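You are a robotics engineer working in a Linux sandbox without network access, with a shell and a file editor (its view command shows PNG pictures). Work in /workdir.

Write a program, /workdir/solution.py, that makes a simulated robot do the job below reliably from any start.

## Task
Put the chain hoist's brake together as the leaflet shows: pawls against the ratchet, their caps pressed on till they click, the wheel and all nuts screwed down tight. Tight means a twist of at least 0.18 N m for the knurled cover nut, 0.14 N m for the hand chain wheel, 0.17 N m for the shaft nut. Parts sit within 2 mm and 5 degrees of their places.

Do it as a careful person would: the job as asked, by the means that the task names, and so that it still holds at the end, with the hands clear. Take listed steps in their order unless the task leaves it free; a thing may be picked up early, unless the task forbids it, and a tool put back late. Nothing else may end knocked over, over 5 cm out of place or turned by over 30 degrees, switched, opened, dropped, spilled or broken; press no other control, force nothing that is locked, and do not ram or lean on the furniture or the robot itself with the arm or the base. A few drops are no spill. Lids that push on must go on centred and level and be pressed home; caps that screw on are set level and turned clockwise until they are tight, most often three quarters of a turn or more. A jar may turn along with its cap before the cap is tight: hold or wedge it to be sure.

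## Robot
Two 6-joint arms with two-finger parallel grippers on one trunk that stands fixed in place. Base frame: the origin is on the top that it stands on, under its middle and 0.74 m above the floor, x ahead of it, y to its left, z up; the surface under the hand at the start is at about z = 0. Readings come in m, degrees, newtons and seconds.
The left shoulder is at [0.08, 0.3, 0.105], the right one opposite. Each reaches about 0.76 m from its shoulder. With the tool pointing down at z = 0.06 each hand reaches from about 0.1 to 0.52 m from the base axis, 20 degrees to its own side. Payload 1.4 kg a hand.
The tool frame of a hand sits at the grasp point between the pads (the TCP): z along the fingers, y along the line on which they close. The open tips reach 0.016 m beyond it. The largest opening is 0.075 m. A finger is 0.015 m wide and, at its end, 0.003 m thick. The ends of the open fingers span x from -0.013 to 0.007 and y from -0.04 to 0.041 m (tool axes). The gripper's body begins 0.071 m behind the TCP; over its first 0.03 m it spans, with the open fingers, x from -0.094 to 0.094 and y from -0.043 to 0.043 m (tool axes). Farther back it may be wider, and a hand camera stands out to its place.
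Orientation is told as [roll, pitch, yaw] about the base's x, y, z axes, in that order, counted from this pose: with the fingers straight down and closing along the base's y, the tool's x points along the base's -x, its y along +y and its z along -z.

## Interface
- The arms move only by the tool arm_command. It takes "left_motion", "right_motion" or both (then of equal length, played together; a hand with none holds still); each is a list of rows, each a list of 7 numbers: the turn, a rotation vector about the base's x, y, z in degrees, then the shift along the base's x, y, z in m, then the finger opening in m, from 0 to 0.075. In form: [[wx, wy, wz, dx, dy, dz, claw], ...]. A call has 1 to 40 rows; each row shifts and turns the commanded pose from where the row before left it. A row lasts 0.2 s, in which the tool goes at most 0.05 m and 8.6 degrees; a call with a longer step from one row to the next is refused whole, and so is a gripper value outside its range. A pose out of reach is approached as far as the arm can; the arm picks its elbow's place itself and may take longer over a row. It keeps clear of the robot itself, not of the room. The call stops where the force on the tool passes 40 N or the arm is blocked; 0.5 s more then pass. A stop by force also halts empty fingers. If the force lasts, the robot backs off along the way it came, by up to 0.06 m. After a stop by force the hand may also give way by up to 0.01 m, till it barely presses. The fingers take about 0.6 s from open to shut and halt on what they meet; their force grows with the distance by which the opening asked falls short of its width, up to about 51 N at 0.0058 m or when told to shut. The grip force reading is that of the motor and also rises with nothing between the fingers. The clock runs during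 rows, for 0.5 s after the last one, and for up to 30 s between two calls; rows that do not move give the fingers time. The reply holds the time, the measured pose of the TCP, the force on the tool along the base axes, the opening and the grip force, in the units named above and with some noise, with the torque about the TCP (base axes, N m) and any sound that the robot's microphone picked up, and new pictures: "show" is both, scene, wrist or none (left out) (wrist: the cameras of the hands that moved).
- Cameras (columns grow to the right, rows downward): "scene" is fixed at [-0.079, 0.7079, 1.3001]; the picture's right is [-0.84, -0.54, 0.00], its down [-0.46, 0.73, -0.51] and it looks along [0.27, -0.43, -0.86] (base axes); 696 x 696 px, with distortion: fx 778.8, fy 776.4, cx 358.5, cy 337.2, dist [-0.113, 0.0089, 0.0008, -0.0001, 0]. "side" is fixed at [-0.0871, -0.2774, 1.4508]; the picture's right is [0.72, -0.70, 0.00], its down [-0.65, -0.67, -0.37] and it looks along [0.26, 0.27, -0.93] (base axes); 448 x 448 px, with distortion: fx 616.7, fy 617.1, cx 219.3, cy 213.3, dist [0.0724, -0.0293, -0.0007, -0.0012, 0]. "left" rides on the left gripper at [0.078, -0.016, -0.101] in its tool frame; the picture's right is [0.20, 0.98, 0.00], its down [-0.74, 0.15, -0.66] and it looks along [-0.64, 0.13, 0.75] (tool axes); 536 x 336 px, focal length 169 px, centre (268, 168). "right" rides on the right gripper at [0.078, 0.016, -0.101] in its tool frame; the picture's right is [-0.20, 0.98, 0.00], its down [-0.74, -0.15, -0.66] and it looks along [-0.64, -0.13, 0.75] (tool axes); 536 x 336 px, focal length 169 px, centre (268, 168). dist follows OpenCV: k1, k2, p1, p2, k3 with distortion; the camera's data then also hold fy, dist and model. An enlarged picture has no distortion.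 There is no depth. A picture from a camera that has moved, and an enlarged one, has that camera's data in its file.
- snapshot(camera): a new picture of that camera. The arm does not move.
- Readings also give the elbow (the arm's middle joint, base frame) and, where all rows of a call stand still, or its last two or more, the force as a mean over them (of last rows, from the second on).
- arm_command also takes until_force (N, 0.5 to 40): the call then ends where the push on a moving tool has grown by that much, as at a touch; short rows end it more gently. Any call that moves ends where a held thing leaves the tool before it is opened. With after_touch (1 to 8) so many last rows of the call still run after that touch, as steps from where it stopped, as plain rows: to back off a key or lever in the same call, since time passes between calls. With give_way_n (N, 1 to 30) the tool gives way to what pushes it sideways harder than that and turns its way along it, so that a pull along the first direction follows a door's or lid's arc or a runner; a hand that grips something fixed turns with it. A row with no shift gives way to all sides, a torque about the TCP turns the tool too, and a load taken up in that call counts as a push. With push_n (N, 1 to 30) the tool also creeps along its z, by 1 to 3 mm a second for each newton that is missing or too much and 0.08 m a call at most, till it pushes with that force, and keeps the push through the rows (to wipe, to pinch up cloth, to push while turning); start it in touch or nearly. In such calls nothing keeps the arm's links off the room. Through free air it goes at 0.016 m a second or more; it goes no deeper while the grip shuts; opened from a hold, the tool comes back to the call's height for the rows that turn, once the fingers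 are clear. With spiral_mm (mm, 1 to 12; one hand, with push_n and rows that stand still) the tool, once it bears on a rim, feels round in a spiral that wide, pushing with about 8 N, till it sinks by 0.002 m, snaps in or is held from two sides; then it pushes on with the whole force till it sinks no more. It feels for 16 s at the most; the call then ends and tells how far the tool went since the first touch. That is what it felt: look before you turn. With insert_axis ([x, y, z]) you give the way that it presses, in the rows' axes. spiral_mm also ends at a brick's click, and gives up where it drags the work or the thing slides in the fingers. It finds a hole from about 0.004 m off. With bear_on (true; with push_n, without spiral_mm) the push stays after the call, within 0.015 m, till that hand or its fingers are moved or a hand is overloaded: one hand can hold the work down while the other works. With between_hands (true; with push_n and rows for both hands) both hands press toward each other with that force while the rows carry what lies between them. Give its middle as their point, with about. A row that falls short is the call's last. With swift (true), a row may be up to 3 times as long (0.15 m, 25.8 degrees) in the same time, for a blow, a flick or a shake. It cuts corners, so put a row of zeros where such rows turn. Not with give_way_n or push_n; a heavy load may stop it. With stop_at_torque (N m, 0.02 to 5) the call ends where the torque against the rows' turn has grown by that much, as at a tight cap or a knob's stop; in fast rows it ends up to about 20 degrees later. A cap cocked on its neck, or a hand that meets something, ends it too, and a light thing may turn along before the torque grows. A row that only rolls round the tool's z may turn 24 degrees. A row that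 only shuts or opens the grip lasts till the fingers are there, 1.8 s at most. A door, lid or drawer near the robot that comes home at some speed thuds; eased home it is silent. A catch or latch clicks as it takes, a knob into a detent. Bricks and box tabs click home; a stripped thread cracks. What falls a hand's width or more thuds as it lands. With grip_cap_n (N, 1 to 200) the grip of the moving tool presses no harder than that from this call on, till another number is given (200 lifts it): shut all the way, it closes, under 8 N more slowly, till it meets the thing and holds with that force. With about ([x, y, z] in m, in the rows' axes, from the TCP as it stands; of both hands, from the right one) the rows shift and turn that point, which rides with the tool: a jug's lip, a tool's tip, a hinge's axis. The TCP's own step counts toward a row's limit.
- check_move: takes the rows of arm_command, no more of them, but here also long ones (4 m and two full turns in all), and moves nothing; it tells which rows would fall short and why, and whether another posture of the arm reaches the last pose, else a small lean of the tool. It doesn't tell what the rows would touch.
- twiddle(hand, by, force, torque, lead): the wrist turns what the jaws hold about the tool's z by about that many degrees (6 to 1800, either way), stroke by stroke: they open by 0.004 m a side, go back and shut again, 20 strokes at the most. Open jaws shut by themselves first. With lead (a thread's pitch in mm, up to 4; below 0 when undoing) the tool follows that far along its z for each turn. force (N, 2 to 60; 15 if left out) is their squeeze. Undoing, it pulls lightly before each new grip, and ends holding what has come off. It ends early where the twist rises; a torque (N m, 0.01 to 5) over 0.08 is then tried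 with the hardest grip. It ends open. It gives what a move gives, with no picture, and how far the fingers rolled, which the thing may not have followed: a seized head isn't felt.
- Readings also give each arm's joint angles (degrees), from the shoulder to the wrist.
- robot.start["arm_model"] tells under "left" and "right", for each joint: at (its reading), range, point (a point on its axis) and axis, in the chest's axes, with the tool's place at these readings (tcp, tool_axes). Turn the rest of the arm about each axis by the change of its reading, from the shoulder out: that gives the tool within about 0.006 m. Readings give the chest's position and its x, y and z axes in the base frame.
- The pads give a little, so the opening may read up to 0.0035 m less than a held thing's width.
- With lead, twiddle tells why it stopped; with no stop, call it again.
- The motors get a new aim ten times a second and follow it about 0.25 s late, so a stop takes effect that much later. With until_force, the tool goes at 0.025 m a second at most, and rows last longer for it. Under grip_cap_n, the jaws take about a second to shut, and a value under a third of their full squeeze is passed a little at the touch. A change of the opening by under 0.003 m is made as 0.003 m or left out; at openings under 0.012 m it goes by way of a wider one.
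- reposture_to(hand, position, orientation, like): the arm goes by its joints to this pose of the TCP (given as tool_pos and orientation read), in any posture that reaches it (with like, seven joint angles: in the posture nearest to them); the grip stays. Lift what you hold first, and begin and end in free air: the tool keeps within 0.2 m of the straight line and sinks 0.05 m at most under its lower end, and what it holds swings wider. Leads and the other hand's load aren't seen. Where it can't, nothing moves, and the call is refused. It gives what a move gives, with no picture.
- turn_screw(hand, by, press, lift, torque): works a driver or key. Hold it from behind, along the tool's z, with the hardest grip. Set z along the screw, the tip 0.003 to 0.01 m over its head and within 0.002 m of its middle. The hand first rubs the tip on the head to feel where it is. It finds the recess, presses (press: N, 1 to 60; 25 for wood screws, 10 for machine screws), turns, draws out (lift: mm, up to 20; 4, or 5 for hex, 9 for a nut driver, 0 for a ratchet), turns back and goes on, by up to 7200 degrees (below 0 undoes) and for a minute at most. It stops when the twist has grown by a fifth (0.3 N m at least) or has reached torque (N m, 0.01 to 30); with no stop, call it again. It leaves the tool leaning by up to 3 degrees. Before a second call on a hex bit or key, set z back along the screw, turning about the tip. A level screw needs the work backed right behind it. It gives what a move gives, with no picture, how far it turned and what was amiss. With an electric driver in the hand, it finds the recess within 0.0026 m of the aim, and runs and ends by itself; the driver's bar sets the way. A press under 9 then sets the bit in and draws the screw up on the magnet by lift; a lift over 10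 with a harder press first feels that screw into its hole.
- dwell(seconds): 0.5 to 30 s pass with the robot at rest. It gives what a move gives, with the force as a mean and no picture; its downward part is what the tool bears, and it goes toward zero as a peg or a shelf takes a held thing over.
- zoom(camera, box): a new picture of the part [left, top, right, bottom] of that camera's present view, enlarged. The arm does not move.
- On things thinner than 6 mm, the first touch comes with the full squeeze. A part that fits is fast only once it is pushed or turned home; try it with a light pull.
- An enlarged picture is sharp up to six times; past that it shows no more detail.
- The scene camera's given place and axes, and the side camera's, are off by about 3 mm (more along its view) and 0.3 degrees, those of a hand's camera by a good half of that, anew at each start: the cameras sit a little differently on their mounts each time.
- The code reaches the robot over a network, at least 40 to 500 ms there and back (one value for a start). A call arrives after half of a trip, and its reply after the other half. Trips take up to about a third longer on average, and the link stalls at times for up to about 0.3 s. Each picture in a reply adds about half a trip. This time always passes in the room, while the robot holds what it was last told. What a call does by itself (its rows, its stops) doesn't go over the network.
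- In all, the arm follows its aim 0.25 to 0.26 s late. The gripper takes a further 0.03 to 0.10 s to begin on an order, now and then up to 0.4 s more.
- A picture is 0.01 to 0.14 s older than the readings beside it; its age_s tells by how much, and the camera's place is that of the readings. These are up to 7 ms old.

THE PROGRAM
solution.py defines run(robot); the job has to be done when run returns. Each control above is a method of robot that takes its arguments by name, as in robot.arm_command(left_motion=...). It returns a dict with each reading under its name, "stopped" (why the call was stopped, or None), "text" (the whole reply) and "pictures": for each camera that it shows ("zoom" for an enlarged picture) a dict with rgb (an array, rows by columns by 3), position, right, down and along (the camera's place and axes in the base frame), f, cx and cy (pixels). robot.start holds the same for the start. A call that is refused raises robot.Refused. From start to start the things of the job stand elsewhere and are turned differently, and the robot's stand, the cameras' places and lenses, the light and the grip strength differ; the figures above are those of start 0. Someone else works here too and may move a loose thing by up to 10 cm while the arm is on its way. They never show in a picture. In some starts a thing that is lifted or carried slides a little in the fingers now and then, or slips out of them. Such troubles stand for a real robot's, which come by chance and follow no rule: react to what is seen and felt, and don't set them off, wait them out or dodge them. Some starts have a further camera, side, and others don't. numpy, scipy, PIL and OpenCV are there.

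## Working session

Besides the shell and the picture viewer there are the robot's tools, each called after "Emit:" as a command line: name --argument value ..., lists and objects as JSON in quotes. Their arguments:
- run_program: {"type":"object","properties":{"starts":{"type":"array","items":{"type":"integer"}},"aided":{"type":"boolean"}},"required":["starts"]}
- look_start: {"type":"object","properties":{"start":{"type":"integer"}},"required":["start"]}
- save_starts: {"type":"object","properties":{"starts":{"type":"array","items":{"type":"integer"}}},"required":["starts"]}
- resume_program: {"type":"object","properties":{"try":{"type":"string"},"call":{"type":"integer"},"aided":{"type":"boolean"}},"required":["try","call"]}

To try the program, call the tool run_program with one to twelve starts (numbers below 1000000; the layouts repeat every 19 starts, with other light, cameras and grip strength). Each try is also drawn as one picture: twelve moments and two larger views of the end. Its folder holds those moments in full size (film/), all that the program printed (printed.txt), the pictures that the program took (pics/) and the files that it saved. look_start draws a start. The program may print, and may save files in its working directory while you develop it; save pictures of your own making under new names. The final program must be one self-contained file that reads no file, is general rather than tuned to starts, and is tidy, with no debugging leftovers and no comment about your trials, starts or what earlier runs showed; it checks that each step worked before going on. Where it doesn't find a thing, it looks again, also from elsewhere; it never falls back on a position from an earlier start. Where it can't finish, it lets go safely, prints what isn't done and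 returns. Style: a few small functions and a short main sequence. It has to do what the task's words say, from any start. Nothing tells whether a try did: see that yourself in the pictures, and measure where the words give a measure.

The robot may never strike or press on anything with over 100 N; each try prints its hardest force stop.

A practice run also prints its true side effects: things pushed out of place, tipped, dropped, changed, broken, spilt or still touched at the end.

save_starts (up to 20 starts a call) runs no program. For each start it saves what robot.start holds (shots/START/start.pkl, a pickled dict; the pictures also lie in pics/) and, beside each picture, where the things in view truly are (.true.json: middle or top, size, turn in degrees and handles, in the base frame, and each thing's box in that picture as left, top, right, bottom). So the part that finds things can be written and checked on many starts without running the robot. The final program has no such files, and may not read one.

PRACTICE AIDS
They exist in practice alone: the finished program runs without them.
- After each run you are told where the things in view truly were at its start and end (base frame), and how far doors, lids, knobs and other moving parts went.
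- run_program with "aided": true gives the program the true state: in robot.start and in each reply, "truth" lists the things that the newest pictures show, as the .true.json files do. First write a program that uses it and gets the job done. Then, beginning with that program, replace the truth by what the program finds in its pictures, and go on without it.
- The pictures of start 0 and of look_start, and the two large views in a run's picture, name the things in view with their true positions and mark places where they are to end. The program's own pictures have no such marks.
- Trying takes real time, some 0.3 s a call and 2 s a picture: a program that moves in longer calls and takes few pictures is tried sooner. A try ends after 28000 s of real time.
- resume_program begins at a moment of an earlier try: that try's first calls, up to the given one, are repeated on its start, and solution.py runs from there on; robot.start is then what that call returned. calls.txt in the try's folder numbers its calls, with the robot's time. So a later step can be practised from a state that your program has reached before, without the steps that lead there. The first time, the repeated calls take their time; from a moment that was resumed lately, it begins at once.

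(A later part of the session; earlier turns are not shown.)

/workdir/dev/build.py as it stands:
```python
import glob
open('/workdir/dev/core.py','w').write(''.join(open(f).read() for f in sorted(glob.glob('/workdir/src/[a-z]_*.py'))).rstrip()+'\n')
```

```bash
cd /workdir && cat src/e_plan.py src/e_seek.py src/f_bench.py
```

```text
# ---------------------------------------------------------------- planning

TILTS = np.arange(5, 43, 5)
MARGIN = 6
ROBOT = [rod(48, 0, 40), rod(22, 0, 900), *(rod(48, 0, 160, 60, y) for y in (300, -300)),
         *(Prism(rectangle(36, 100, 60, y), 0, 8) for y in (300, -300))]


def finger_balls():
    """Balls (x, y, z, radius) that fill one finger whose pad lies at y = 0."""
    balls = []
    for z in (13.5, 10, 6, 2, -3, -8, -14, -21, -28, -36, -45, -55, -66, -77):
        front = np.interp(-z, [-15, 62, 63], [-6, -72, -72])
        radius = np.interp(-z, [-15, 12, 62], [1.5, 3.8, 13])
        count = int((6 - front - 2 * radius) / (1.5 * radius + 1.5)) + 2
        balls += [(x, radius, z, radius) for x in np.linspace(front + radius, 6.5 - radius, count)]
    return np.array(balls)


def body_balls():
    rail = [(x, y, -86, 14) for x in np.linspace(-82, -2, 5) for y in np.linspace(-33, 33, 4)]
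    guides = [(x, y, -70, 9) for x in (-88, -76) for y in (-36, -18, 0, 18, 36)]
    motor = [(-44, 0, z, 36) for z in (-125, -150, -175)]
    bracket = [(x, 0, -128 + (x + 12) * 0.15, 16) for x in np.linspace(-12, 70, 6)]
    return np.array(rail + guides + motor + bracket + [(88, y, -111, 20) for y in (-14, 14)], float)


FINGER_BALLS, BODY_BALLS = finger_balls(), body_balls()
FOREARM_BALLS = np.linspace([0, 0, 30], [FOREARM[0], 0, FOREARM[1]], 6)
WRIST_BALLS = np.array([(0, 0, -WRIST / 2), (0, 0, -WRIST), (35, 0, -WRIST)])


def hand_balls(opening):
    finger = FINGER_BALLS + [0, opening / 2, 0, 0]
    return np.vstack([finger, finger * [1, -1, 1, 1], BODY_BALLS])


def load_balls(kind, grasp):
    """Balls along the lower edges of a held part, in the tool's frame."""
    points = np.vstack([np.insert(s.rim[::3], 2, s.bottom + 2, 1) for s in kind.model if s.opaque])
    return np.insert(apply(inv(grasp), np.vstack([points, [0, 0, 2]])), 3, 2, 1)


def clearance(centres, radii, solids, enough=30):
    """The least gap between the solids and a set of balls, for each of many such sets."""
    points, radii = centres.reshape(-1, 3), np.broadcast_to(radii, centres.shape[:-1]).ravel()
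    gaps = np.full(len(points), float(enough))
    low, (x, y) = points[:, 2] - radii - enough, points[:, :2].T.copy()
    for solid in solids:
        near = np.flatnonzero((low < solid.top) & (np.abs(x - solid.middle[0]) < solid.radius + enough + radii))
        near = near[np.abs(y[near] - solid.middle[1]) < solid.radius + enough + radii[near]]
        gaps[near] = np.minimum(gaps[near], solid.distance(points[near]) - radii[near])
    return gaps.reshape(centres.shape[:-1]).min(-1)


def self_clearance(frames, centres, radii):
    """The least gap between the balls and the upper arm."""
    points = apply(inv(frames[0]), centres)
    points[..., 2] -= points[..., 2].clip(-60, UPPER_ARM)
    return (norm(points, axis=-1) - radii - 42).min(-1)


def grasp_pose(kind, yaw, tilt):
    """The tool's pose in the part's frame, with the pads centred on the part at its grip level."""
    depth, slope = kind.level - kind.tips, np.radians(tilt)
    corner = 12 * np.sin(slope)
    far = np.where(depth < corner, depth / np.tan(slope),
                   12 * np.cos(slope) + (depth - corner) * np.tan(np.radians(40) - slope))
    middle = (far - depth * np.tan(slope)) / 2
    return turn("z", yaw) @ shift(-middle, 0, kind.tips) @ turn("y", -tilt) @ DOWN @ shift(*-TIP)


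def awkwardness(arm, tools, rise, opening, solids):
    """A cost for going straight down from rise above to each tool pose; infinite where that cannot be done."""
    motors = arm.motors_for(tools)
    room = np.minimum(leeway(motors), leeway(arm.motors_for(shift(z=rise) @ tools)))
    cost, reached = np.full(room.shape, np.inf), room > 2
    if reached.any():
        balls = hand_balls(opening)
        centres = apply(tools[reached], balls[:, :3])
        gap = clearance(centres, balls[:, 3] + (balls[:, 2] < -5) * 1.5, [*solids, arm.neighbour], 10)
        body = np.minimum(clearance(centres, balls[:, 3], ROBOT, 50),
                          self_clearance(chain(motors[reached]), apply(inv(arm.foot), centres), balls[:, 3]) + 15)
        strain = 8 / room[reached] + np.abs(motors[reached, 4:]).sum(1) / 200 + (50 - body).clip(0) / 20
        cost[reached] = np.where(np.minimum(gap, body) > 0, 4 / (gap.clip(0) + 1) + strain, np.inf)
    return cost


@dataclass
class Carry:
    """An arm with a part, the tool's pose in the part's frame, and the pose in which the part is let go."""
    cost: float
    arm: Arm
    part: Part
    grasp: np.ndarray
    goal: np.ndarray

    @property
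    def pose(self):
        return self.arm.tool @ inv(self.grasp)

    @property
    def height(self):
        return self.pose[2, 3] - self.goal[2, 3]

    @property
    def held(self):
        return -4 < self.arm.width - self.part.kind.width < 2.5 and self.arm.opening == 0

    def tool(self, height, yaw=0):
        """The tool's pose with the part above its goal and turned."""
        return shift(z=height) @ self.goal @ turn("z", yaw) @ self.grasp


def carries(arms, part, goal, rise, solids, sweep=0):
    """The ways to take a part to a goal in one grip, best first.

    The part comes down on the goal from rise above it, and can there be turned clockwise by the sweep.
    """
    kind = part.kind
    grasps = grasp_pose(kind, kind.yaws[None, :], TILTS[:, None])
    goals = goal @ turn("z", np.arange(0, 360, kind.period or 10))
    ends = shift(z=max(0, 0.5 - kind.tips)) @ goals[:, None, None] @ (grasps if kind.period else grasps[:, :1])
    found = []
    for arm in arms:
        placing = awkwardness(arm, ends, rise, kind.width + (3 if sweep else 1) * MARGIN, solids)
        placing = np.max([np.roll(placing, k, 0) for k in range(sweep // 10 + 1)], 0)
        costs = awkwardness(arm, part.pose @ grasps, 30, min(OPEN, kind.width + 2 * MARGIN), solids)
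        costs += placing.min(0) + np.square((TILTS[:, None] - 22) / 15)
        for tilt, yaw in np.argwhere(np.isfinite(costs)):
            like = yaw if kind.period else 0
            end = goals[placing[:, tilt, like].argmin()] @ turn("z", kind.yaws[like] - kind.yaws[yaw])
            found.append(Carry(costs[tilt, yaw], arm, part, grasps[tilt, yaw], end))
    return sorted(found, key=lambda carry: carry.cost)


def free_spots(kind, solids):
    """Poses on the table with room round a part."""
    spots = shift(*random.uniform((200, -420), (480, 420), (600, 2)).T) @ turn("z", random.uniform(0, 360, 600))
    rim = np.vstack([np.insert(solid.rim[::4], 2, 0, 1) for solid in kind.model])
    return spots[clearance(apply(spots, rim), 0, solids, 40) > 35][:80]


def relays(arms, part, goal, rise, solids, sweep):
    """Carries to free places on the table from which the goal is easy to reach, best first."""
    found = []
    for spot in free_spots(part.kind, solids):
        for onward in carries(arms, Part(part.kind, spot), goal, rise, solids, sweep)[:1]:
            for carry in carries(arms, part, spot, 30, solids):
                carry.cost += onward.cost + norm(spot[:3, 3] - part.pose[:3, 3]) / 300
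                found.append(carry)
    return sorted(found, key=lambda carry: carry.cost)


def path_gaps(arm, path, balls, solids):
    frames = arm.frames(path)
    centres = apply(frames[-1], balls[:, :3])
    links = np.concatenate([apply(frames[1], FOREARM_BALLS), apply(frames[2], WRIST_BALLS)], 1)
    return np.min([clearance(centres, balls[:, 3], solids), clearance(links, 52, solids),
                   (centres[..., 2] - balls[:, 3]).min(1), self_clearance(frames, centres, balls[:, 3]) + 10], 0)


def plan_path(arm, goal, balls, solids, room):
    """Joint readings that lead to the goal by a short, low way with room to spare."""
    ends, solids = np.array([arm.motors, goal]), [*solids, arm.neighbour]
    end_gaps = path_gaps(arm, ends, balls, solids)

    def rated(knots):
        corners = [ends[0], *np.clip(knots, LOWEST + 2, HIGHEST - 2), ends[1]]
        legs = [np.linspace(a, b, int(np.abs(b - a).max() / 2.5) + 2)[1:] for a, b in zip(corners, corners[1:])]
        path = np.vstack([ends[:1], *legs])
        tools = chain(path)[-1]
        steps = norm(np.diff(tools[:, :3, 3], axis=0), axis=1) + 3 * norm(np.diff(path, axis=0), axis=1)
        travelled = np.cumsum(steps)
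        wanted = np.minimum(end_gaps[0] - 1 + 0.25 * travelled, end_gaps[1] - 1 + 0.25 * (travelled[-1] - travelled))
        lack = (wanted.clip(None, room) - path_gaps(arm, path[1:], balls, solids)).clip(0)
        return steps @ (1 + tools[1:, 2, 3] / 400 + lack / 2) + 30 * lack.max(), lack.max(), knots, path[1:]

    straight = ends[0] + np.outer([0.15, 0.5, 0.85], ends[1] - ends[0])
    best = rated(straight)
    for attempt in range(400):
        if best[1] < 1 and (attempt == 0 or attempt > 70):
            break
        if attempt < 6:
            knots = straight - [0, 7 * (attempt + 1), 0, 0, 0, 0]
        else:
            knots = best[2] + random.normal(size=(3, 6)) * random.choice([2, 5, 5 + attempt / 15]) * (random.random((3, 6)) < 0.4)
        best = min(best, rated(knots), key=lambda rating: rating[0])
    if best[1] > 10:
        raise Trouble(f"there is no free path for the {arm.side} arm")
    return best[3]


# ---------------------------------------------------------------- seeking things in a whole picture

def grid(step, xs=(-50, 680), ys=(-660, 660)):
    return shift(*(axis.ravel() for axis in np.meshgrid(np.arange(*xs, step), np.arange(*ys, step))))


def tints_of(view):
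    logs = np.log(view.image + 8)
    return logs[..., ::2] - logs[..., 1:2]


def resemblance(tints, tint):
    along, across = np.moveaxis(tints @ [[tint[0], tint[1]], [tint[1], -tint[0]]] / np.dot(tint, tint), -1, 0)
    return np.exp(-0.5 * ((along - 1) / 0.45) ** 2 - 0.5 * (across / 0.25) ** 2).astype(np.float32)


def lookup(image, pixels):
    columns, rows = np.moveaxis(np.round(pixels).astype(int), -1, 0)
    return image[rows.clip(0, image.shape[0] - 1), columns.clip(0, image.shape[1] - 1)]


class Overview:
    """A camera's whole picture. Things are first sought in it by colour, then checked in enlargements."""

    def __init__(self, robot, camera, picture, pose, screens):
        self.robot, self.camera, self.view = robot, camera, View(picture, pose)
        self.distortion = picture.get("dist", (0, 0))
        pixels = np.stack(np.meshgrid(*(np.arange(2, n, 4) for n in self.view.size)), -1)
        rays = np.insert((pixels - self.view.lens[:2, 2]) / self.view.lens.diagonal()[:2], 2, 1, -1)
        rays = rays.reshape(-1, 3) @ self.view.pose[:3, :3].T
        self.ground = self.view.pose[:3, 3] + rays * self.view.pose[2, 3] / (-rays[:, 2:]).clip(0.1)
        self.open = np.zeros(pixels.shape[:2], bool)
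        self.open[1:-1, 1:-1] = True
        self.cover(screens)
        table = self.view.pixels(grid(10, (100, 520), (-500, 500))[:, :3, 3])
        table = table[lookup(self.open, table / 4 - 0.5)]
        light = lookup(self.view.image, table).sum(1)
        self.table = np.median(lookup(tints_of(self.view), table[light >= np.median(light)]), 0)

    def cover(self, screens):
        for planes in screens:
            self.open[self.open] = ~hidden(self.ground[self.open.ravel()], self.view.pose[:3, 3], planes)
        self.view.screens += screens

    def colour(self, model, view, poses):
        """How much the model's faces have their tints, and its surroundings have not, for many poses."""
        tints, scores = tints_of(view) - self.table, []
        for solid in model:
            if solid.tint:
                image, middle = resemblance(tints, solid.tint), solid.face.mean(0)
                away = solid.face - middle
                around = middle + away * (1.5 + 6 / norm(away, axis=1, keepdims=True)) - [0, 0, min(middle[2], 13) / 2]
                inner, outer = apply(poses, solid.face), apply(poses, around)
                seen = lookup(self.open, self.view.pixels(inner) / 4 - 0.5)
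                scores.append((seen * lookup(image, view.pixels(inner))).sum(1) / (0.7 * seen.sum(1) + 0.3 * len(away))
                              - 0.6 * lookup(image, view.pixels(outer)).mean(1))
        return np.mean(scores, 0)

    def candidates(self, model, places, yaws, size):
        """Poses at which the model looks likely, best first."""
        poses, scores, corner = [], [], np.array([(0, 0, 0), (size * (size > 60), 0, 0)])
        for yaw in yaws:
            turned = places @ turn("z", yaw)
            colour = self.colour(model, self.view, turned)
            best = np.argsort(-colour)[:len(turned) // 40 + 1]
            poses.append(turned[best])
            scores.append(0.7 * colour[best] + likeness(model, self.view, turned[best], 1.5))
        poses, scores = np.concatenate(poses), np.concatenate(scores)
        while scores.max() > 0.15:
            pose = poses[scores.argmax()]
            yield pose
            scores[norm(apply(poses, corner) - apply(pose, corner), axis=2).max(1) < 12 + size / 4] = 0

    def find(self, model, places, yaws, size):
        """The best fit of a model of that size, which stands at one of the places and about one of the yaws."""
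        best, step = Fit(None), norm(places[1, :2, 3] - places[0, :2, 3])
        spread = [.1, .1, np.diff(yaws).min() / 1.5 if size > 60 else 120, step + 1, step + 1, .5]
        for pose in itertools.islice(self.candidates(model, places, yaws, size), 5):
            middle = apply(pose, np.mean([solid.face.mean(0) for solid in model if solid.tint], 0))
            picture = enlarge(self.robot, self.camera, self.view, middle, 1.2 * size + 10, self.distortion)
            view = View(picture, self.view.pose, self.view.screens)
            found = best_fit(model, [view], pose, spread)
            edges = found.score
            found.score *= np.clip(0.4 + 2 * self.colour(model, view, found.pose[None])[0], 0.3, 1)
            found.pose = shift(z=pose[2, 3] - found.pose[2, 3]) @ levelled(found.pose)
            trace("found", None, view, model, found, pose, edges)
            best = max(best, found, key=lambda f: f.score)
            if best.score > 0.5:
                break
        return best


# ---------------------------------------------------------------- the bench and what the robot knows of it

class Bench:
    def __init__(self, robot):
        self.robot = robot
        self.arms = [Arm(robot, side) for side in ("left", "right")]
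        self.hoist, self.fixtures, self.parts = np.eye(4), [], []
        self.busy, self.carry = None, None

    def solids(self, without=None):
        return ROBOT + self.fixtures + [s for part in self.parts if part is not without for s in part.solids()]

    def make_way(self, arm):
        if self.busy not in (None, arm):
            self.park(self.busy)

    def first_allowed(self, options):
        """The first of the carries whose grip has not failed before and is clear of the robot itself, or None."""
        for carry in options:
            tool = carry.part.pose @ carry.grasp
            if not any(arm is carry.arm and norm(difference(bad, tool)) < 9 for arm, bad in carry.part.bad_grips):
                self.make_way(carry.arm)
                if carry.arm.is_allowed(shift(*-10 * tool[:2, 3] / norm(tool[:2, 3])) @ tool):
                    return carry
                carry.part.bad_grips.append((carry.arm, tool))
        return None

    def travel(self, arm, tool, opening=None):
        """Takes the tool to a pose round all that is known, after parking the other arm."""
        self.make_way(arm)
        self.busy = arm
        balls = hand_balls(arm.width if opening is None else max(arm.width, opening))
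        held = self.carry.part if self.carry and self.carry.arm is arm and self.carry.held else None
        if held:
            balls = np.vstack([balls, load_balls(held.kind, self.carry.grasp)])
        path = plan_path(arm, arm.motors_for(tool), balls, self.solids(held), 18 if held else 28)
        trace(f"path {len(path)} top {chain(path)[-1][:, 2, 3].max():.0f} pitch {path[:, 1:4].sum(1).max():.0f}")
        if not arm.run(path, opening=opening):
            raise Trouble(f"the {arm.side} arm was stopped on its way: {arm.reply['stopped']}")
        arm.command = arm.reading

    def park(self, arm):
        self.busy = None
        self.travel(arm, shift(90, 630 * arm.outward, 140) @ turn("z", 85 * arm.outward) @ DOWN, OPEN)
        self.busy = None

    def gauge(self, arm, doubt=0.0, screens=()):
        """Corrects the arm's errors from a picture of the hoist and the parts on it."""
        middle = self.hoist @ shift(z=PLATE + 35)
        view = arm.look(middle[:3, 3], 85 + 60 * doubt)
        view.screens += screens
        things = [(self.hoist, HOIST)] + [(part.pose, part.kind.model) for part in self.parts if part.fitted]
        model = [solid.placed(inv(middle) @ pose) for pose, solids in things for solid in solids]
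        if doubt:
            found = best_fit(model, [view], middle, doubt * np.array([3, 3, 3, 10, 10, 10]), pivot=arm.tool)
        else:
            found = fit(model, [view], middle, [1, 1, 1, 3, 3, 3])
        trace("gauge", arm, view, model, found, middle)
        if found.score > 0.3:
            arm.learn(view, found, middle, [.1, .1, .1, .15, .15, .15])
        return found.score > 0.3

    def calibrate(self, arm):
        """Looks at the hoist from three sides."""
        x, y, _ = self.hoist[:3, 3] - arm.foot[:3, 3]
        doubt = 1
        for side, tilt, height, back in ((0, 30, 230, 90), (40, 22, 210, 70), (-40, 22, 210, 70)):
            tools = (self.hoist @ turn("z", np.degrees(np.arctan2(y, x)) - yaw_of(self.hoist) + side)
                     @ shift(-back - np.arange(0, 200, 10), 0, height) @ turn("y", -tilt) @ DOWN)
            for tool in tools[arm.can_reach(tools)][:1]:
                self.travel(arm, tool, OPEN)
                if self.gauge(arm, doubt):
                    doubt = 0.25
        if doubt == 1:
            raise Trouble(f"the {arm.side} hand's camera does not recognise the hoist")

    def examine(self, arm, part, spread):
        """Fits a part's model to a close picture of where it is thought to be."""
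        kind = part.kind
        view = arm.look(apply(part.pose, np.array([0, 0, kind.height / 2])), 0.8 * kind.radius + 8 + 2.2 * spread[3])
        view.screens += [s.planes + [0, 0, 0, 0.3] for s in self.solids(part) if s.top > part.pose[2, 3] + 1]
        found = best_fit(kind.model, [view], part.pose, spread)
        trace("sight", arm, view, kind.model, found, part.pose)
        return view, found

    def sight(self, arm, part, doubt):
        """Finds a lying part near where it is thought to be, and learns how high the hand is."""
        view, found = self.examine(arm, part, [.5, .5, 1 + doubt, doubt, doubt, min(doubt, 2)])
        if found.score < 0.4:
            raise Trouble(f"the {part.kind.name} is not where it was")
        resting = shift(z=part.pose[2, 3] - found.pose[2, 3]) @ levelled(found.pose)
        arm.learn(view, found, resting, [.5, .5, 1e3, 1e3, 1e3, .3])
        sighted, eye = arm.camera() @ inv(view.pose) @ found.pose, arm.camera()[:3, 3]
        onto_support = (part.pose[2, 3] - sighted[2, 3]) / (sighted[2, 3] - eye[2]) * (sighted[:3, 3] - eye)
        part.pose = shift(*onto_support) @ levelled(sighted)


def check_grasp(carry):
    """Makes sure that the part is in the hand, and measures how it lies there."""
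    arm, kind = carry.arm, carry.part.kind
    if not carry.held:
        raise Trouble(f"the {kind.name} is not in the hand")
    view = arm.look(apply(carry.pose, np.array([0, 0, kind.height / 2])), 0.8 * kind.radius + 9)
    found = best_fit(kind.model, [view], carry.pose, [3, 3, 5, 2, 2, 2])
    trace("held", arm, view, kind.model, found, carry.pose)
    if found.score < 0.35:
        raise Trouble(f"the {kind.name} lies askew in the hand")
    if len(kind.yaws) > 6:
        found.pose = found.pose @ turn("z", yaw_of(inv(found.pose) @ carry.pose))
    carry.grasp = inv(found.pose) @ arm.tool


def trace(*details):
    pass
```

```bash
cd /workdir && cat src/g_skills.py src/i_main.py dev/dbg.py dev/driver_aided.py dev/sv.py
```

```text
# ---------------------------------------------------------------- handling

SWEEP = 120


def take(bench, carry):
    """Picks a part up."""
    arm, part, kind = carry.arm, carry.part, carry.part.kind
    bench.carry, planned = carry, part.pose
    bench.travel(arm, arm.highest(planned @ carry.grasp, 50), kind.width + 30)
    bench.sight(arm, part, 6)
    if len(kind.yaws) > 6:
        part.pose = part.pose @ turn("z", yaw_of(inv(part.pose) @ planned))
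    part.bad_grips.append((arm, part.pose @ carry.grasp))
    above = shift(z=kind.height - kind.tips + 4)
    arm.move(arm.highest(above @ part.pose @ carry.grasp, 8), opening=kind.width + 2 * MARGIN)
    arm.settle(above @ part.pose @ carry.grasp, 2)
    bench.sight(arm, part, 1.5)
    arm.settle(above @ part.pose @ carry.grasp, 1.2)
    arm.move(part.pose @ carry.grasp, pace=4)
    arm.jaws(0)
    carry.grasp = inv(part.pose) @ arm.tool
    carry.grasp = carry.grasp @ shift(y=inv(carry.grasp)[1, 3])
    trace("grip", arm)
    arm.move(arm.highest(arm.aim(), 30), pace=12)
    check_grasp(carry)
    part.bad_grips.clear()


def let_go(carry):
    arm = carry.arm
    arm.move(arm.tool)
    carry.part.pose = levelled(carry.pose)
    arm.jaws(carry.part.kind.width + MARGIN)
    arm.move(arm.highest(arm.tool, 40), pace=15)


def creep(carry, floor, free=np.inf):
    """Goes down with a light push till the part bears or is at the floor. Above free, it is kept centred."""
    arm, height = carry.arm, carry.height
    while carry.held:
        wanted = max(height - (10 if height > free + 10 else 3.5), floor - 2)
        if height > free:
            arm.trim(0.4)
            arm.move(carry.tool(wanted), pace=4)
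        else:
            arm.move(shift(z=wanted - (inv(carry.goal) @ arm.aim() @ inv(carry.grasp))[2, 3]) @ arm.aim(), pace=1.8)
        trace(f"creep {(inv(carry.goal) @ carry.pose)[:3, 3]} {arm.reply[arm.side + '_contact_force']}")
        if carry.height > height - 1 or wanted <= floor - 2:
            return carry.height
        height = carry.height
    raise Trouble(f"the {carry.part.kind.name} came out of the hand")


def put_down(bench, carry):
    """Sets a held part on the table."""
    bench.travel(carry.arm, carry.arm.highest(carry.tool(0), 25))
    check_grasp(carry)
    creep(carry, -4, 6)
    let_go(carry)
    carry.part.pose[2, 3] = 0


def fetch(bench, step):
    """Brings a part for a step to above its seat, by way of the table where one grip will not do."""
    goal, rise, sweep = step.goal(bench), step.clear + 11, SWEEP if step.pitch else 0
    parts = [part for part in bench.parts if part.kind is step.kind and not part.fitted]
    for _ in range(3):
        ways = [c for part in parts for c in carries(bench.arms, part, goal, rise, bench.solids(part), sweep)]
        carry = bench.first_allowed(sorted((c for c in ways if c.cost < 9), key=lambda c: c.cost))
        if carry:
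            trace(f"FETCH {step.kind.name} {carry.arm.side} {carry.cost:.1f} tilt {180 - lean_of(carry.grasp):.0f}")
            take(bench, carry)
            bench.travel(carry.arm, carry.arm.highest(carry.tool(step.clear), 11))
            return carry
        ways = [c for part in parts for c in relays(bench.arms, part, goal, rise, bench.solids(part), sweep)]
        carry = bench.first_allowed(sorted(ways, key=lambda c: c.cost))
        if carry is None:
            break
        trace(f"RELAY {step.kind.name} {carry.arm.side} {carry.cost:.1f} {carry.goal[:2, 3]}")
        take(bench, carry)
        put_down(bench, carry)
    raise Trouble(f"there is no way to grip the {step.kind.name}")


def align(bench, carry, height):
    """Centres the held part over its seat by pictures."""
    arm = carry.arm
    check_grasp(carry)
    for _ in range(4):
        arm.settle(carry.tool(height), 1)
        before = carry.pose
        bench.gauge(arm, screens=[s.placed(levelled(before)).planes - [0, 0, 0, 1] for s in carry.part.kind.model
                                  if s.opaque])
        if norm(difference(before, carry.pose)[3:]) < 0.6:
            break
    trace(f"aligned {untwist(inv(carry.goal) @ carry.pose)}", arm)


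def lower(bench, carry, step):
    """Lowers a part over its pin as far as it slides. Where it bears on a rim, the hand feels round for the hole."""
    arm = carry.arm
    for width in (2, 3.5, 2.5, 4):
        align(bench, carry, step.clear + 3)
        for _ in range(4):
            if creep(carry, step.rest, step.free) < step.rest + 2:
                return
            arm.bear_down(8, spiral_mm=width)
            if carry.height < step.rest + 2:
                return
            if not arm.reply["stopped"]:
                break
        withdraw(carry, step)
    raise Trouble(f"the {step.kind.name} does not go over its pin")


def withdraw(carry, step):
    arm = carry.arm
    arm.move(arm.highest(arm.aim(), step.clear + 10 - carry.height), pace=8)
    arm.command = arm.reading


# ---------------------------------------------------------------- the ways of fitting a part

def slide_on(bench, carry, step):
    lower(bench, carry, step)
    let_go(carry)


def engage_pawl(bench, carry, step):
    """Puts a pawl on clear of the teeth and swings it against them."""
    lower(bench, carry, step)
    arm = carry.arm
    for _ in range(2):
        arm.move(moved(arm.aim() @ inv(carry.grasp), np.r_[0, 0, 7.5 - yaw_of(inv(carry.goal) @ carry.pose), 0, 0, 0])
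                 @ carry.grasp, swing=2)
    let_go(carry)


def press_cap(bench, carry, step):
    """Sets a cap on its stud and presses it with the shut fingers till it clicks."""
    arm = carry.arm
    arm.heard = ""
    lower(bench, carry, step)
    let_go(carry)
    tip = carry.tool(0)
    tip = shift(*carry.goal[:3, 3] - apply(tip, TIP) + [0, 0, CAP.height + step.rest]) @ tip
    for force in (26, 32, 36):
        if "snap" in arm.heard or "click" in arm.heard:
            return
        arm.jaws(0)
        arm.settle(shift(z=4) @ tip)
        arm.move(shift(z=-1) @ tip, pace=2)
        arm.bear_down(force, 2)
        trace(f"pressed {force} {apply(inv(carry.goal) @ arm.tool, TIP)} {arm.heard}")
        arm.move(arm.highest(arm.tool, 40), pace=15)
        arm.command = arm.reading
    if "snap" not in arm.heard and "click" not in arm.heard:
        raise Trouble("the pawl cap does not click")


def stroke(carry, height, pitch, start, torque, swing):
    """Turns the part clockwise along its thread, and tells whether it ran free."""
    yaws = np.linspace(start, -SWEEP, 13)[1:]
    free = carry.arm.follow(carry.tool(height + pitch * (yaws - start) / 360, yaws), stop_at_torque=torque, swing=swing)
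    trace(f"stroke {free} {untwist(inv(carry.goal) @ carry.pose)} {carry.arm.reply[carry.arm.side + '_torque']}", carry.arm)
    return free


def start_thread(bench, carry, step):
    """Turns a nut onto its thread, and tries with a light pull whether it has caught."""
    arm = carry.arm
    for _ in range(6):
        lower(bench, carry, step)
        stroke(carry, min(carry.height, step.rest) - 1.5, step.pitch, 0, 0.3, 5)
        before = carry.height
        arm.move(shift(z=6) @ arm.aim(), pace=2)
        trace(f"pulled {carry.height - before:.1f} {arm.reply[arm.side + '_contact_force']}", arm)
        if carry.height < before + 3 and carry.held:
            arm.move(shift(z=-4) @ arm.aim())
            return
        withdraw(carry, step)
        arm.follow(carry.tool(step.clear + 8, np.linspace(yaw_of(inv(carry.goal) @ carry.pose), 0, 9)))
    raise Trouble(f"the {step.kind.name} does not catch on its thread")


def regrip(carry, height, yaw):
    arm = carry.arm
    arm.jaws(carry.part.kind.width + 14)
    arm.follow(carry.tool(height, np.linspace(yaw_of(inv(carry.goal) @ carry.pose), yaw, 13)[1:]))
    if norm(difference(arm.aim(), arm.tool)[3:]) > 1.5:
        arm.trim(0.8)
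        arm.move(carry.tool(height, yaw))
    arm.jaws(0)
    if not carry.held:
        raise Trouble(f"the {carry.part.kind.name} is not on its thread")


def screw_on(bench, carry, step):
    """Screws a part down, stroke by stroke, till it has twice withstood more than the twist that is asked for."""
    start_thread(bench, carry, step)
    height, start, free = step.rest - step.pitch * SWEEP / 360, 0, True
    for _ in range(30):
        regrip(carry, height, start)
        stopped, free = not free, stroke(carry, height, step.pitch, start, *((0.25, 6) if free else (0.35, 1.5)))
        yaw = yaw_of(inv(carry.goal) @ carry.pose)
        if stopped and not free and yaw > start - 15:
            let_go(carry)
            return
        height = max(0, height + step.pitch * (yaw - start) / 360)
        start = 0 if free else yaw % 60 - 60
    raise Trouble(f"the {step.kind.name} does not get tight")


# ---------------------------------------------------------------- the job

@dataclass
class Step:
    """A part's seat on the plate, and heights above that seat: of its pin's tip, of where it comes to rest before
    it is pressed or screwed, and down to which it hangs free round the pin."""
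    kind: Kind
    skill: callable
    seat: np.ndarray
    clear: float
    rest: float = 0
    free: float = np.inf
    pitch: float = 0

    def goal(self, bench):
        return bench.hoist @ shift(z=PLATE) @ self.seat


STEPS = [Step(HUB, slide_on, shift(), 72),
         Step(DISC, slide_on, shift(z=6), 66, free=15),
         Step(BUSH, slide_on, shift(z=9), 63, free=12),
         Step(RATCHET, slide_on, shift(z=9), 63, free=10),
         Step(DISC, slide_on, shift(z=15), 57, free=6),
         *(Step(PAWL, engage_pawl, turn("z", side) @ shift(STUD, 0, 8) @ turn("z", 85), 15.5) for side in (0, 180)),
         *(Step(CAP, press_cap, shift(side * STUD, 0, 16), 7.5, rest=2) for side in (1, -1)),
         Step(WHEEL, screw_on, shift(z=19), 53, rest=12, pitch=4),
         Step(WASHER, slide_on, shift(z=59), 13),
         Step(SHAFT_NUT, screw_on, shift(z=63), 9, rest=8.5, pitch=1.4),
         Step(GUARD, slide_on, shift(z=62) @ turn("z", 90), 11),
         *(Step(COVER_NUT, screw_on, shift(0, side * POST, 79), 8, rest=8, pitch=1.3) for side in (1, -1))]


def check_seat(bench, carry):
    """Looks whether a part that has been let go sits in its place."""
    arm, part = carry.arm, carry.part
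    part.pose = carry.goal @ turn("z", yaw_of(inv(carry.goal) @ part.pose))
    bench.gauge(arm, screens=[solid.planes - [0, 0, 0, 1] for solid in part.solids()])
    _, found = bench.examine(arm, part, [1, 1, 3, .5, .5, 1.5])
    part.pose = part.pose @ turn("z", yaw_of(inv(part.pose) @ found.pose))
    part.fitted = True


def do(bench, step):
    carry = fetch(bench, step)
    step.skill(bench, carry, step)
    check_seat(bench, carry)
    bench.carry = None


import pickle,time,os,sys
from core import *
import core
np.set_printoptions(precision=2,suppress=True,linewidth=170)
HOISTS={**{k:(360,50,0) for k in (0,5,6,11,12,15,16,17)},**{k:(360,150,0) for k in (1,2,9)},3:(310,100,0),**{k:(360,-150,0) for k in (4,7,14)},8:(360,-100,0),13:(310,0,0),18:(360,200,-45),10:(360,200,-30)}
def layout(): return int(os.getcwd().split('start')[-1].split('_')[0])%19
def hoist_pose(k): x,y,a=HOISTS[k];return shift(x,y)@turn('z',a)
def tp(p,yaw,tilt): return shift(*p)@turn('z',yaw)@turn('y',-tilt)@DOWN
def draw(view,model,pose,k=1,col=(0,255,0),im=None):
    if im is None: im=cv2.resize((255*(view.rgb/255)**0.7).astype(np.uint8),None,fx=k,fy=k,interpolation=cv2.INTER_CUBIC)
    P,t=outline(model,pose,view);uv=view.pixels(apply(pose,P))
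    for u,v in (uv[view.shows(uv)]+0.5)*k-0.5: cv2.circle(im,(int(u*8),int(v*8)),6,col,-1,cv2.LINE_AA,3)
    return im
def sheet(ims,cols,f='/tmp/a.png'):
    H=max(i.shape[0] for i in ims);W=max(i.shape[1] for i in ims)
    ims=[np.pad(i,((0,H-i.shape[0]),(0,W-i.shape[1]),(0,0))) for i in ims]
    while len(ims)%cols: ims.append(ims[0]*0)
    cv2.imwrite(f,np.vstack([np.hstack(ims[i:i+cols]) for i in range(0,len(ims),cols)])[...,::-1])
def jgo(arm,T,**k):
    q=arm.motors_for(T);assert leeway(q)>0,q
    n=int(np.abs(q-arm.motors).max()/4)+2
    return arm.run(np.linspace(arm.motors,q,n)[1:],**k)
def slim(v):
    return dict(rgb=v.rgb,f=v.lens[0,0],fy=v.lens[1,1],cx=v.lens[0,2],cy=v.lens[1,2]),v.pose,v.screens
KINDS={k.name:k for k in (HUB,DISC,BUSH,RATCHET,PAWL,CAP,WHEEL,WASHER,SHAFT_NUT,GUARD,COVER_NUT)}
def truth_pose(t):
    T=shift(*(np.array(t['centre'][:2])*1000),t['foot_top_z'][0]*1000)@turn('z',t['yaw'])
    return T@shift(-7.5,-8.2) if t['name']=='pawl' else T
def start_truth(s):
    import glob,json
    T={}
    for f in glob.glob(f'/workdir/shots/{s}/pics/*.true.json'):
        for t in json.load(open(f))['things']: T[t['name'],tuple(t['centre'])]=t
    return list(T.values())
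class Rb:
    def __init__(s,k): s.start=pickle.load(open(f'/workdir/shots/{k}/start.pkl','rb'))
class Spy:
    """counts calls, logs"""
    def __init__(s,robot,n=0): s.r=robot;s.start=robot.start;s.Refused=robot.Refused;s.n=n;s.truth=robot.start.get('truth');s.t=0
    def __getattr__(s,name):
        if name.startswith('__'): raise AttributeError(name)
        def f(**k):
            r=getattr(s.r,name)(**k);s.n+=1;s.t=r.get('time_s',s.t)
            if r.get('truth') and name!='arm_command': s.truth=r['truth']
            if name=='arm_command':
                side='left' if 'left_motion' in k else 'right';m=np.array(k[side+'_motion'])
                extra=[l for l in r['text'].split('\n') if not l.startswith(('left','right','chest','time_s'))]
                print(s.n,s.t,side[0],len(m),(m[:,:6].sum(0)*[1,1,1,1e3,1e3,1e3]).round(1).tolist(),round(m[-1,6]*1e3,1),{a:b for a,b in k.items() if 'motion' not in a},'->',(np.array(r[side+'_tool_pos'])*1e3).round(1).tolist(),'F',r[side+'_contact_force'],'M',r[side+'_torque'],'w',round(r[side+'_width']*1e3,1),r[side+'_finger_force'],' '.join(extra)[:200],file=CALLS,flush=True)
            return r
        return f
LOG=CALLS=None;SPY=None
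def begin(robot,n=0):
    global LOG,CALLS,SPY
    LOG=open('dev.txt','w');CALLS=open('moves.txt','w');os.makedirs('tr',exist_ok=True);SPY=Spy(robot,n);core.trace=trace_;return SPY
def log(*a): print(SPY.n,SPY.t,*a,file=LOG,flush=True);print('#',*a,file=CALLS,flush=True)
def trace_(what,arm=None,view=None,model=None,found=None,guess=None,*more):
    if view is None: return log(what,*([] if arm is None else [arm.side,'w',round(arm.width,1),arm.reply['stopped'] and arm.reply['stopped'][:70]]))
    log(what,arm.side if arm else '',round(found.score,2),untwist(inv(guess)@found.pose),found.pose[:3,3])
    cv2.imwrite(f'tr/{SPY.n:04d}_{what}.jpg',draw(view,model,found.pose)[...,::-1])
    pickle.dump((what,slim(view),model,found,guess,arm and arm.motors,arm and arm.side,arm and arm.tool),open(f'tr/{SPY.n:04d}_{what}.pkl','wb'))
def peek(bench,name,point=None,radius=95,cams=('scene','side')):
    for c in cams:
        p=bench.pics[c];z=enlarge(bench.robot,c,View(p),bench.hoist[:3,3]+[0,0,120] if point is None else point,radius,p['dist'])
        cv2.imwrite(f'tr/{SPY.n:04d}_{name}_{c}.jpg',(255*(z['rgb'][...,::-1]/255)**0.7).astype(np.uint8))
    for t in SPY.truth or []:
        if norm(np.array(t['centre'][:2])*1e3-bench.hoist[:2,3])<100: log('  truth',t['name'],t['centre'],t['yaw'],t['tilt'],t['foot_top_z'])
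def save(bench,name):
    r=bench.robot;bench.robot=None
    for a in bench.arms: a.robot=None
    pickle.dump((bench,SPY.n),open(f'ck_{name}.pkl','wb'));log('CHECKPOINT',name)
    bench.robot=r
    for a in bench.arms: a.robot=r
def load(robot,f):
    bench,n=pickle.load(open(f,'rb'));r=begin(robot,n);bench.robot=r
    for a in bench.arms: a.robot=r
    for p in bench.parts: p.kind=KINDS[p.kind.name]
    return bench
def aided_bench(robot):
    b=Bench(begin(robot));b.pics=robot.start['pictures'];b.hoist=hoist_pose(layout());TT=robot.start['truth']
    b.parts=[Part(KINDS[t['name']],truth_pose(t)) for t in TT if t['name'] in KINDS]
    b.fixtures=[x.placed(b.hoist) for x in HOIST+HOIST_STAND+HOIST_ROOM]+[x.placed(truth_pose(t)) for t in TT if 'rest' in t['name'] for x in REST]
    for a in b.arms: log('fingers',a.find_fingers())
    return b

def tiles(b,cam='scene',n=3):
    p=b.pics[cam];H,W=p['rgb'].shape[:2];out=[]
    for i in range(n):
        for j in range(n):
            x0,y0=j*W*0.7/(n-1),i*H*0.7/(n-1)
            out.append(b.robot.zoom(camera=cam,box=[int(x0),int(y0),int(x0+0.3*W),int(y0+0.3*H)])['pictures']['zoom'])
    return out
def by_truth(b,part):
    for a in b.arms[:1]: b.robot.snapshot(camera='scene')
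    others=[p for p in b.parts if p.kind is part.kind and p is not part]
    c=[t for t in SPY.truth if t['name']==part.kind.name and all(norm(truth_pose(t)[:2,3]-p.pose[:2,3])>10 or abs(truth_pose(t)[2,3]-p.pose[2,3])>5 for p in others)]
    log('by_truth',c)
    if c: part.pose=truth_pose(c[0])
def tru(b,name):
    return [(t['centre'],t['yaw'],t['tilt'],t['foot_top_z']) for t in SPY.truth or [] if t['name']==name and norm(np.array(t['centre'][:2])*1e3-b.hoist[:2,3])<100]
import sys; sys.path.insert(0,'/workdir/dev')
from dbg import *
import dbg,traceback
def run(robot):
    b=aided_bench(robot)
    for a in b.arms: b.park(a)
    pickle.dump((b.robot.snapshot(camera='scene')['pictures']['scene'],tiles(b,n=4),robot.start['truth']),open('tiles.pkl','wb'))
    for a in b.arms[::-1]: b.calibrate(a)
    for i,step in enumerate(STEPS):
        for k in range(3):
            try:
                do(b,step);log('DONE',i,step.kind.name,tru(b,step.kind.name));break
            except Trouble as e:
                log('TROUBLE',e);c=b.carry
                if c is None or c.held: print('gave up',i,e);return
                c.arm.jaws(c.part.kind.width+10);c.arm.move(c.arm.highest(c.arm.tool,30));b.park(c.arm);by_truth(b,c.part)
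        else: return
    b.park(b.busy);print('finished')
import sys;sys.path.insert(0,'/workdir/dev')
from dbg import *
import glob
SS=[0,1,2,3,4,5,7,10,11,13,16,18]
def load_survey(s):
    if s in (1,4):
        w,t,tr=pickle.load(open(f'/workdir/runs/028_start{s}/tiles.pkl','rb'));o=dict(scene=(w,t),truth=tr,wrist=[])
    else: o=pickle.load(open(glob.glob(f'/workdir/runs/0[23][09]_start{s}/survey.pkl')[-1],'rb'))
    groups=[[View(t) for t in o['scene'][1]]]+[[View(t,c,sc) for t in T] for T,c,sc in o['wrist']]
    return groups,o['truth'],o
def pano(views,box=None,f=None):
    """stitches tiles of one camera into one picture dict; box in normalised coordinates"""
    f=f or views[0].lens[0,0]
    if box is None:
        c=np.array([(k*v.size-v.lens[:2,2])/v.lens.diagonal()[:2] for v in views for k in (0,1)]);box=[*c.min(0),*c.max(0)]
    W,H=int((box[2]-box[0])*f),int((box[3]-box[1])*f);cx,cy=-box[0]*f,-box[1]*f
    n=np.stack(np.meshgrid((np.arange(W)+.5-cx)/f,(np.arange(H)+.5-cy)/f),-1);im=np.zeros((H,W,3),np.float32);w=np.zeros((H,W),np.float32)
    for v in views:
        px=n*v.lens.diagonal()[:2]+v.lens[:2,2]-.5;d=np.minimum(px,v.size-1-px).min(-1).clip(0).astype(np.float32)
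        if d.any():
            k=v.lens[0,0]/f;src=v.rgb.astype(np.float32);src=cv2.GaussianBlur(src,(0,0),0.5*k) if k>1.2 else src
            im+=sample(src,px)*d[...,None];w+=d
    return dict(rgb=(im/w.clip(1e-6)[...,None]).astype(np.uint8),f=f,cx=cx,cy=cy)
def crop(views,point,radius,px=500):
    s=apply(inv(views[0].pose),np.array(point,float)[:3]);c=s[:2]/s[2];h=radius/s[2]
    return View(pano(views,[*c-h,*c+h],px/2/h),views[0].pose)
class Fake:
    def __init__(s,views,whole): s.views=views;s.w=whole;s.n=0
    def zoom(s,camera,box):
        s.n+=1;w=s.w;K=np.array([[w['f'],0,w['cx']],[0,w.get('fy',w['f']),w['cy']],[0,0,1]])
        n=cv2.undistortPoints(np.array(box,float).reshape(2,1,2),K,np.array(w.get('dist',[0.]*5))).reshape(4)
        return {'pictures':{'zoom':pano(s.views,n,min(w['rgb'].shape[1]/(n[2]-n[0]),s.views[0].lens[0,0]))}}
def overviews(s):
    groups,tr,o=load_survey(s);rb=Rb(s);arms=[Arm(rb,x) for x in ('left','right')]
    for a in arms: a.motors=a.motors_for(shift(90,630*a.outward,140)@turn('z',85*a.outward)@DOWN)
    sc=[x.planes for x in ROBOT];w=o['scene'][0]
    O=[Overview(Fake(groups[0],w),'scene',w,None,sc+arms[0].bulk()+arms[1].bulk())]
    for i,g in enumerate(groups[1:]):
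        w=pano(g,[-268/169,-168/169,268/169,168/169],169)
        O.append(Overview(Fake(g,w),'w',w,g[0].pose,sc+g[0].screens+arms[i//2].bulk()))
    return O,tr
```

View /workdir/start0/pics/000_scene.png

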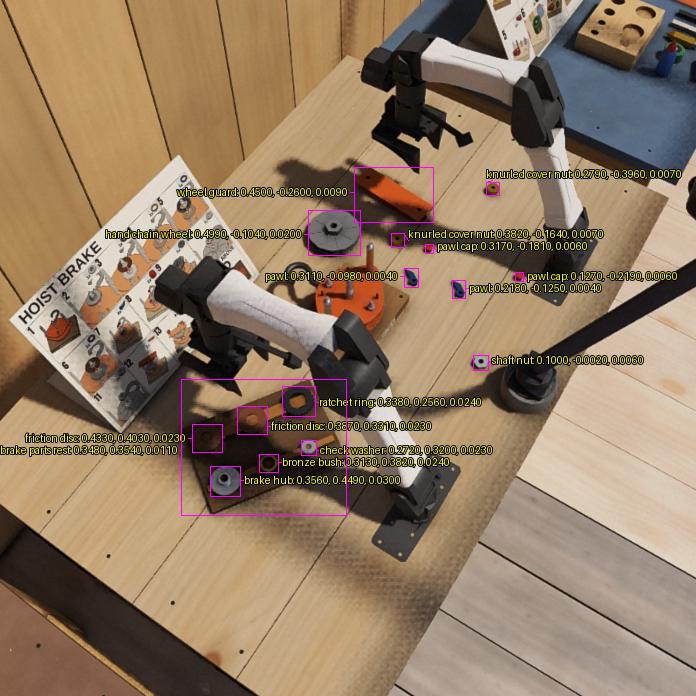

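```bash
cd /workdir && python3 dev/build.py && ls runs | tail -20 && grep -v creep runs/028_start4/dev.txt | cut -c1-170 | awk 'NR%1==0' | grep -E "DONE|TROUBLE|FETCH|RELAY|pulled|pressed" | cut -c1-230
```

```text
022_start0
023_start0
024_start0
024_start20
025_start0
026_start0
027_start0
028_start1
028_start4
029_start0
029_start10
029_start11
029_start13
029_start16
029_start18
029_start2
029_start3
029_start5
029_start7
030_start16
32 40.1 FETCH brake hub right 1.6 tilt 25
97 112.2 DONE 0 brake hub [([0.36, -0.15, 0.094], -109.0, 0, [0.085, 0.103])]
98 112.2 FETCH friction disc right 1.8 tilt 25
166 215.2 DONE 1 friction disc [([0.361, -0.149, 0.093], -113.0, 0, [0.091, 0.094])]
167 215.2 FETCH bronze bush right 2.3 tilt 25
206 256.5 DONE 2 bronze bush [([0.36, -0.15, 0.097], -109.0, 0, [0.094, 0.1])]
207 256.5 FETCH ratchet ring right 1.7 tilt 25
250 302.6 DONE 3 ratchet ring [([0.36, -0.149, 0.097], -113.0, 0, [0.094, 0.1])]
251 302.6 FETCH friction disc right 2.4 tilt 25
269 321.9 TROUBLE the right arm does not get to where it is sent
274 332.0 FETCH friction disc right 2.5 tilt 25
319 381.9 DONE 4 friction disc [([0.36, -0.149, 0.102], -120.0, 0, [0.1, 0.103]), ([0.361, -0.149, 0.093], -113.0, 0, [0.091, 0.094])]
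320 381.9 FETCH pawl right 4.3 tilt 15
333 399.9 TROUBLE the pawl is not in the hand
338 404.6 FETCH pawl right 4.1 tilt 25
395 483.4 DONE 5 pawl [([0.398, -0.143, 0.097], 91.0, 7, [0.09, 0.103])]
397 491.0 FETCH pawl left 4.1 tilt 35
440 552.9 DONE 6 pawl [([0.322, -0.156, 0.097], -84.0, 7, [0.09, 0.103]), ([0.398, -0.143, 0.097], 91.0, 7, [0.09, 0.103])]
442 560.5 FETCH pawl cap right 1.8 tilt 25
486 622.5 pressed 26 [ 0.09 -1.59  3.54] heard: snap
489 624.0 DONE 7 pawl cap [([0.407, -0.15, 0.107], -100.0, 0, [0.102, 0.113])]
490 624.0 FETCH pawl cap right 2.1 tilt 20
527 666.2 pressed 26 [-0.27 -0.63  4.82] heard: snap
530 667.6 DONE 8 pawl cap [([0.313, -0.15, 0.107], -59.0, 0, [0.102, 0.113]), ([0.407, -0.15, 0.107], -100.0, 0, [0.102, 0.113])]
531 667.6 FETCH hand chain wheel right 3.8 tilt 35
619 830.0 pulled 1.3 [-1.3, -4.8, -10.0] right w 29.8 None
668 934.9 DONE 9 hand chain wheel [([0.36, -0.15, 0.123], -1.0, 0, [0.104, 0.143])]
669 934.9 FETCH check washer right 2.0 tilt 25
707 972.8 DONE 10 check washer [([0.36, -0.149, 0.146], -129.0, 0, [0.144, 0.148])]
708 972.8 FETCH shaft nut right 5.9 tilt 25
738 1009.9 pulled 1.1 [-3.0, -3.9, -12.3] right w 22.9 None
822 1204.0 DONE 11 shaft nut [([0.36, -0.15, 0.153], -158.0, 0, [0.148, 0.159])]
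823 1204.0 FETCH wheel guard right 3.0 tilt 25
864 1251.3 DONE 12 wheel guard [([0.36, -0.15, 0.156], -90.0, 0, [0.147, 0.164])]
865 1251.3 FETCH knurled cover nut right 3.9 tilt 35
904 1298.5 pulled 3.4 [-1.4, -2.7, -3.2] right w 25.3 None
916 1316.4 pulled 3.6 [-0.8, -2.7, -2.6] right w 25.3 None
931 1337.4 pulled 3.1 [-1.1, -1.5, -3.9] right w 25.0 None
941 1353.8 pulled 4.2 [-1.6, -2.4, -3.2] right w 25.0 None
953 1372.2 pulled 1.1 [-0.2, -6.8, -12.4] right w 25.0 None
1041 1573.2 DONE 13 knurled cover nut [([0.36, -0.08, 0.171], 139.0, 0, [0.164, 0.177])]
1042 1573.2 FETCH knurled cover nut right 4.1 tilt 30
1072 1615.1 pulled 1.9 [-1.1, -0.9, -2.1] right w 25.8 None
1077 1623.0 TROUBLE the knurled cover nut is not on its thread
1082 1630.1 FETCH knurled cover nut right 3.7 tilt 30
1116 1672.0 pulled 1.1 [-4.4, -2.0, -11.6] right w 25.0 None
1203 1872.3 DONE 14 knurled cover nut [([0.36, -0.08, 0.171], 141.0, 0, [0.164, 0.177]), ([0.36, -0.22, 0.171], 116.0, 0, [0.164, 0.177])]
```

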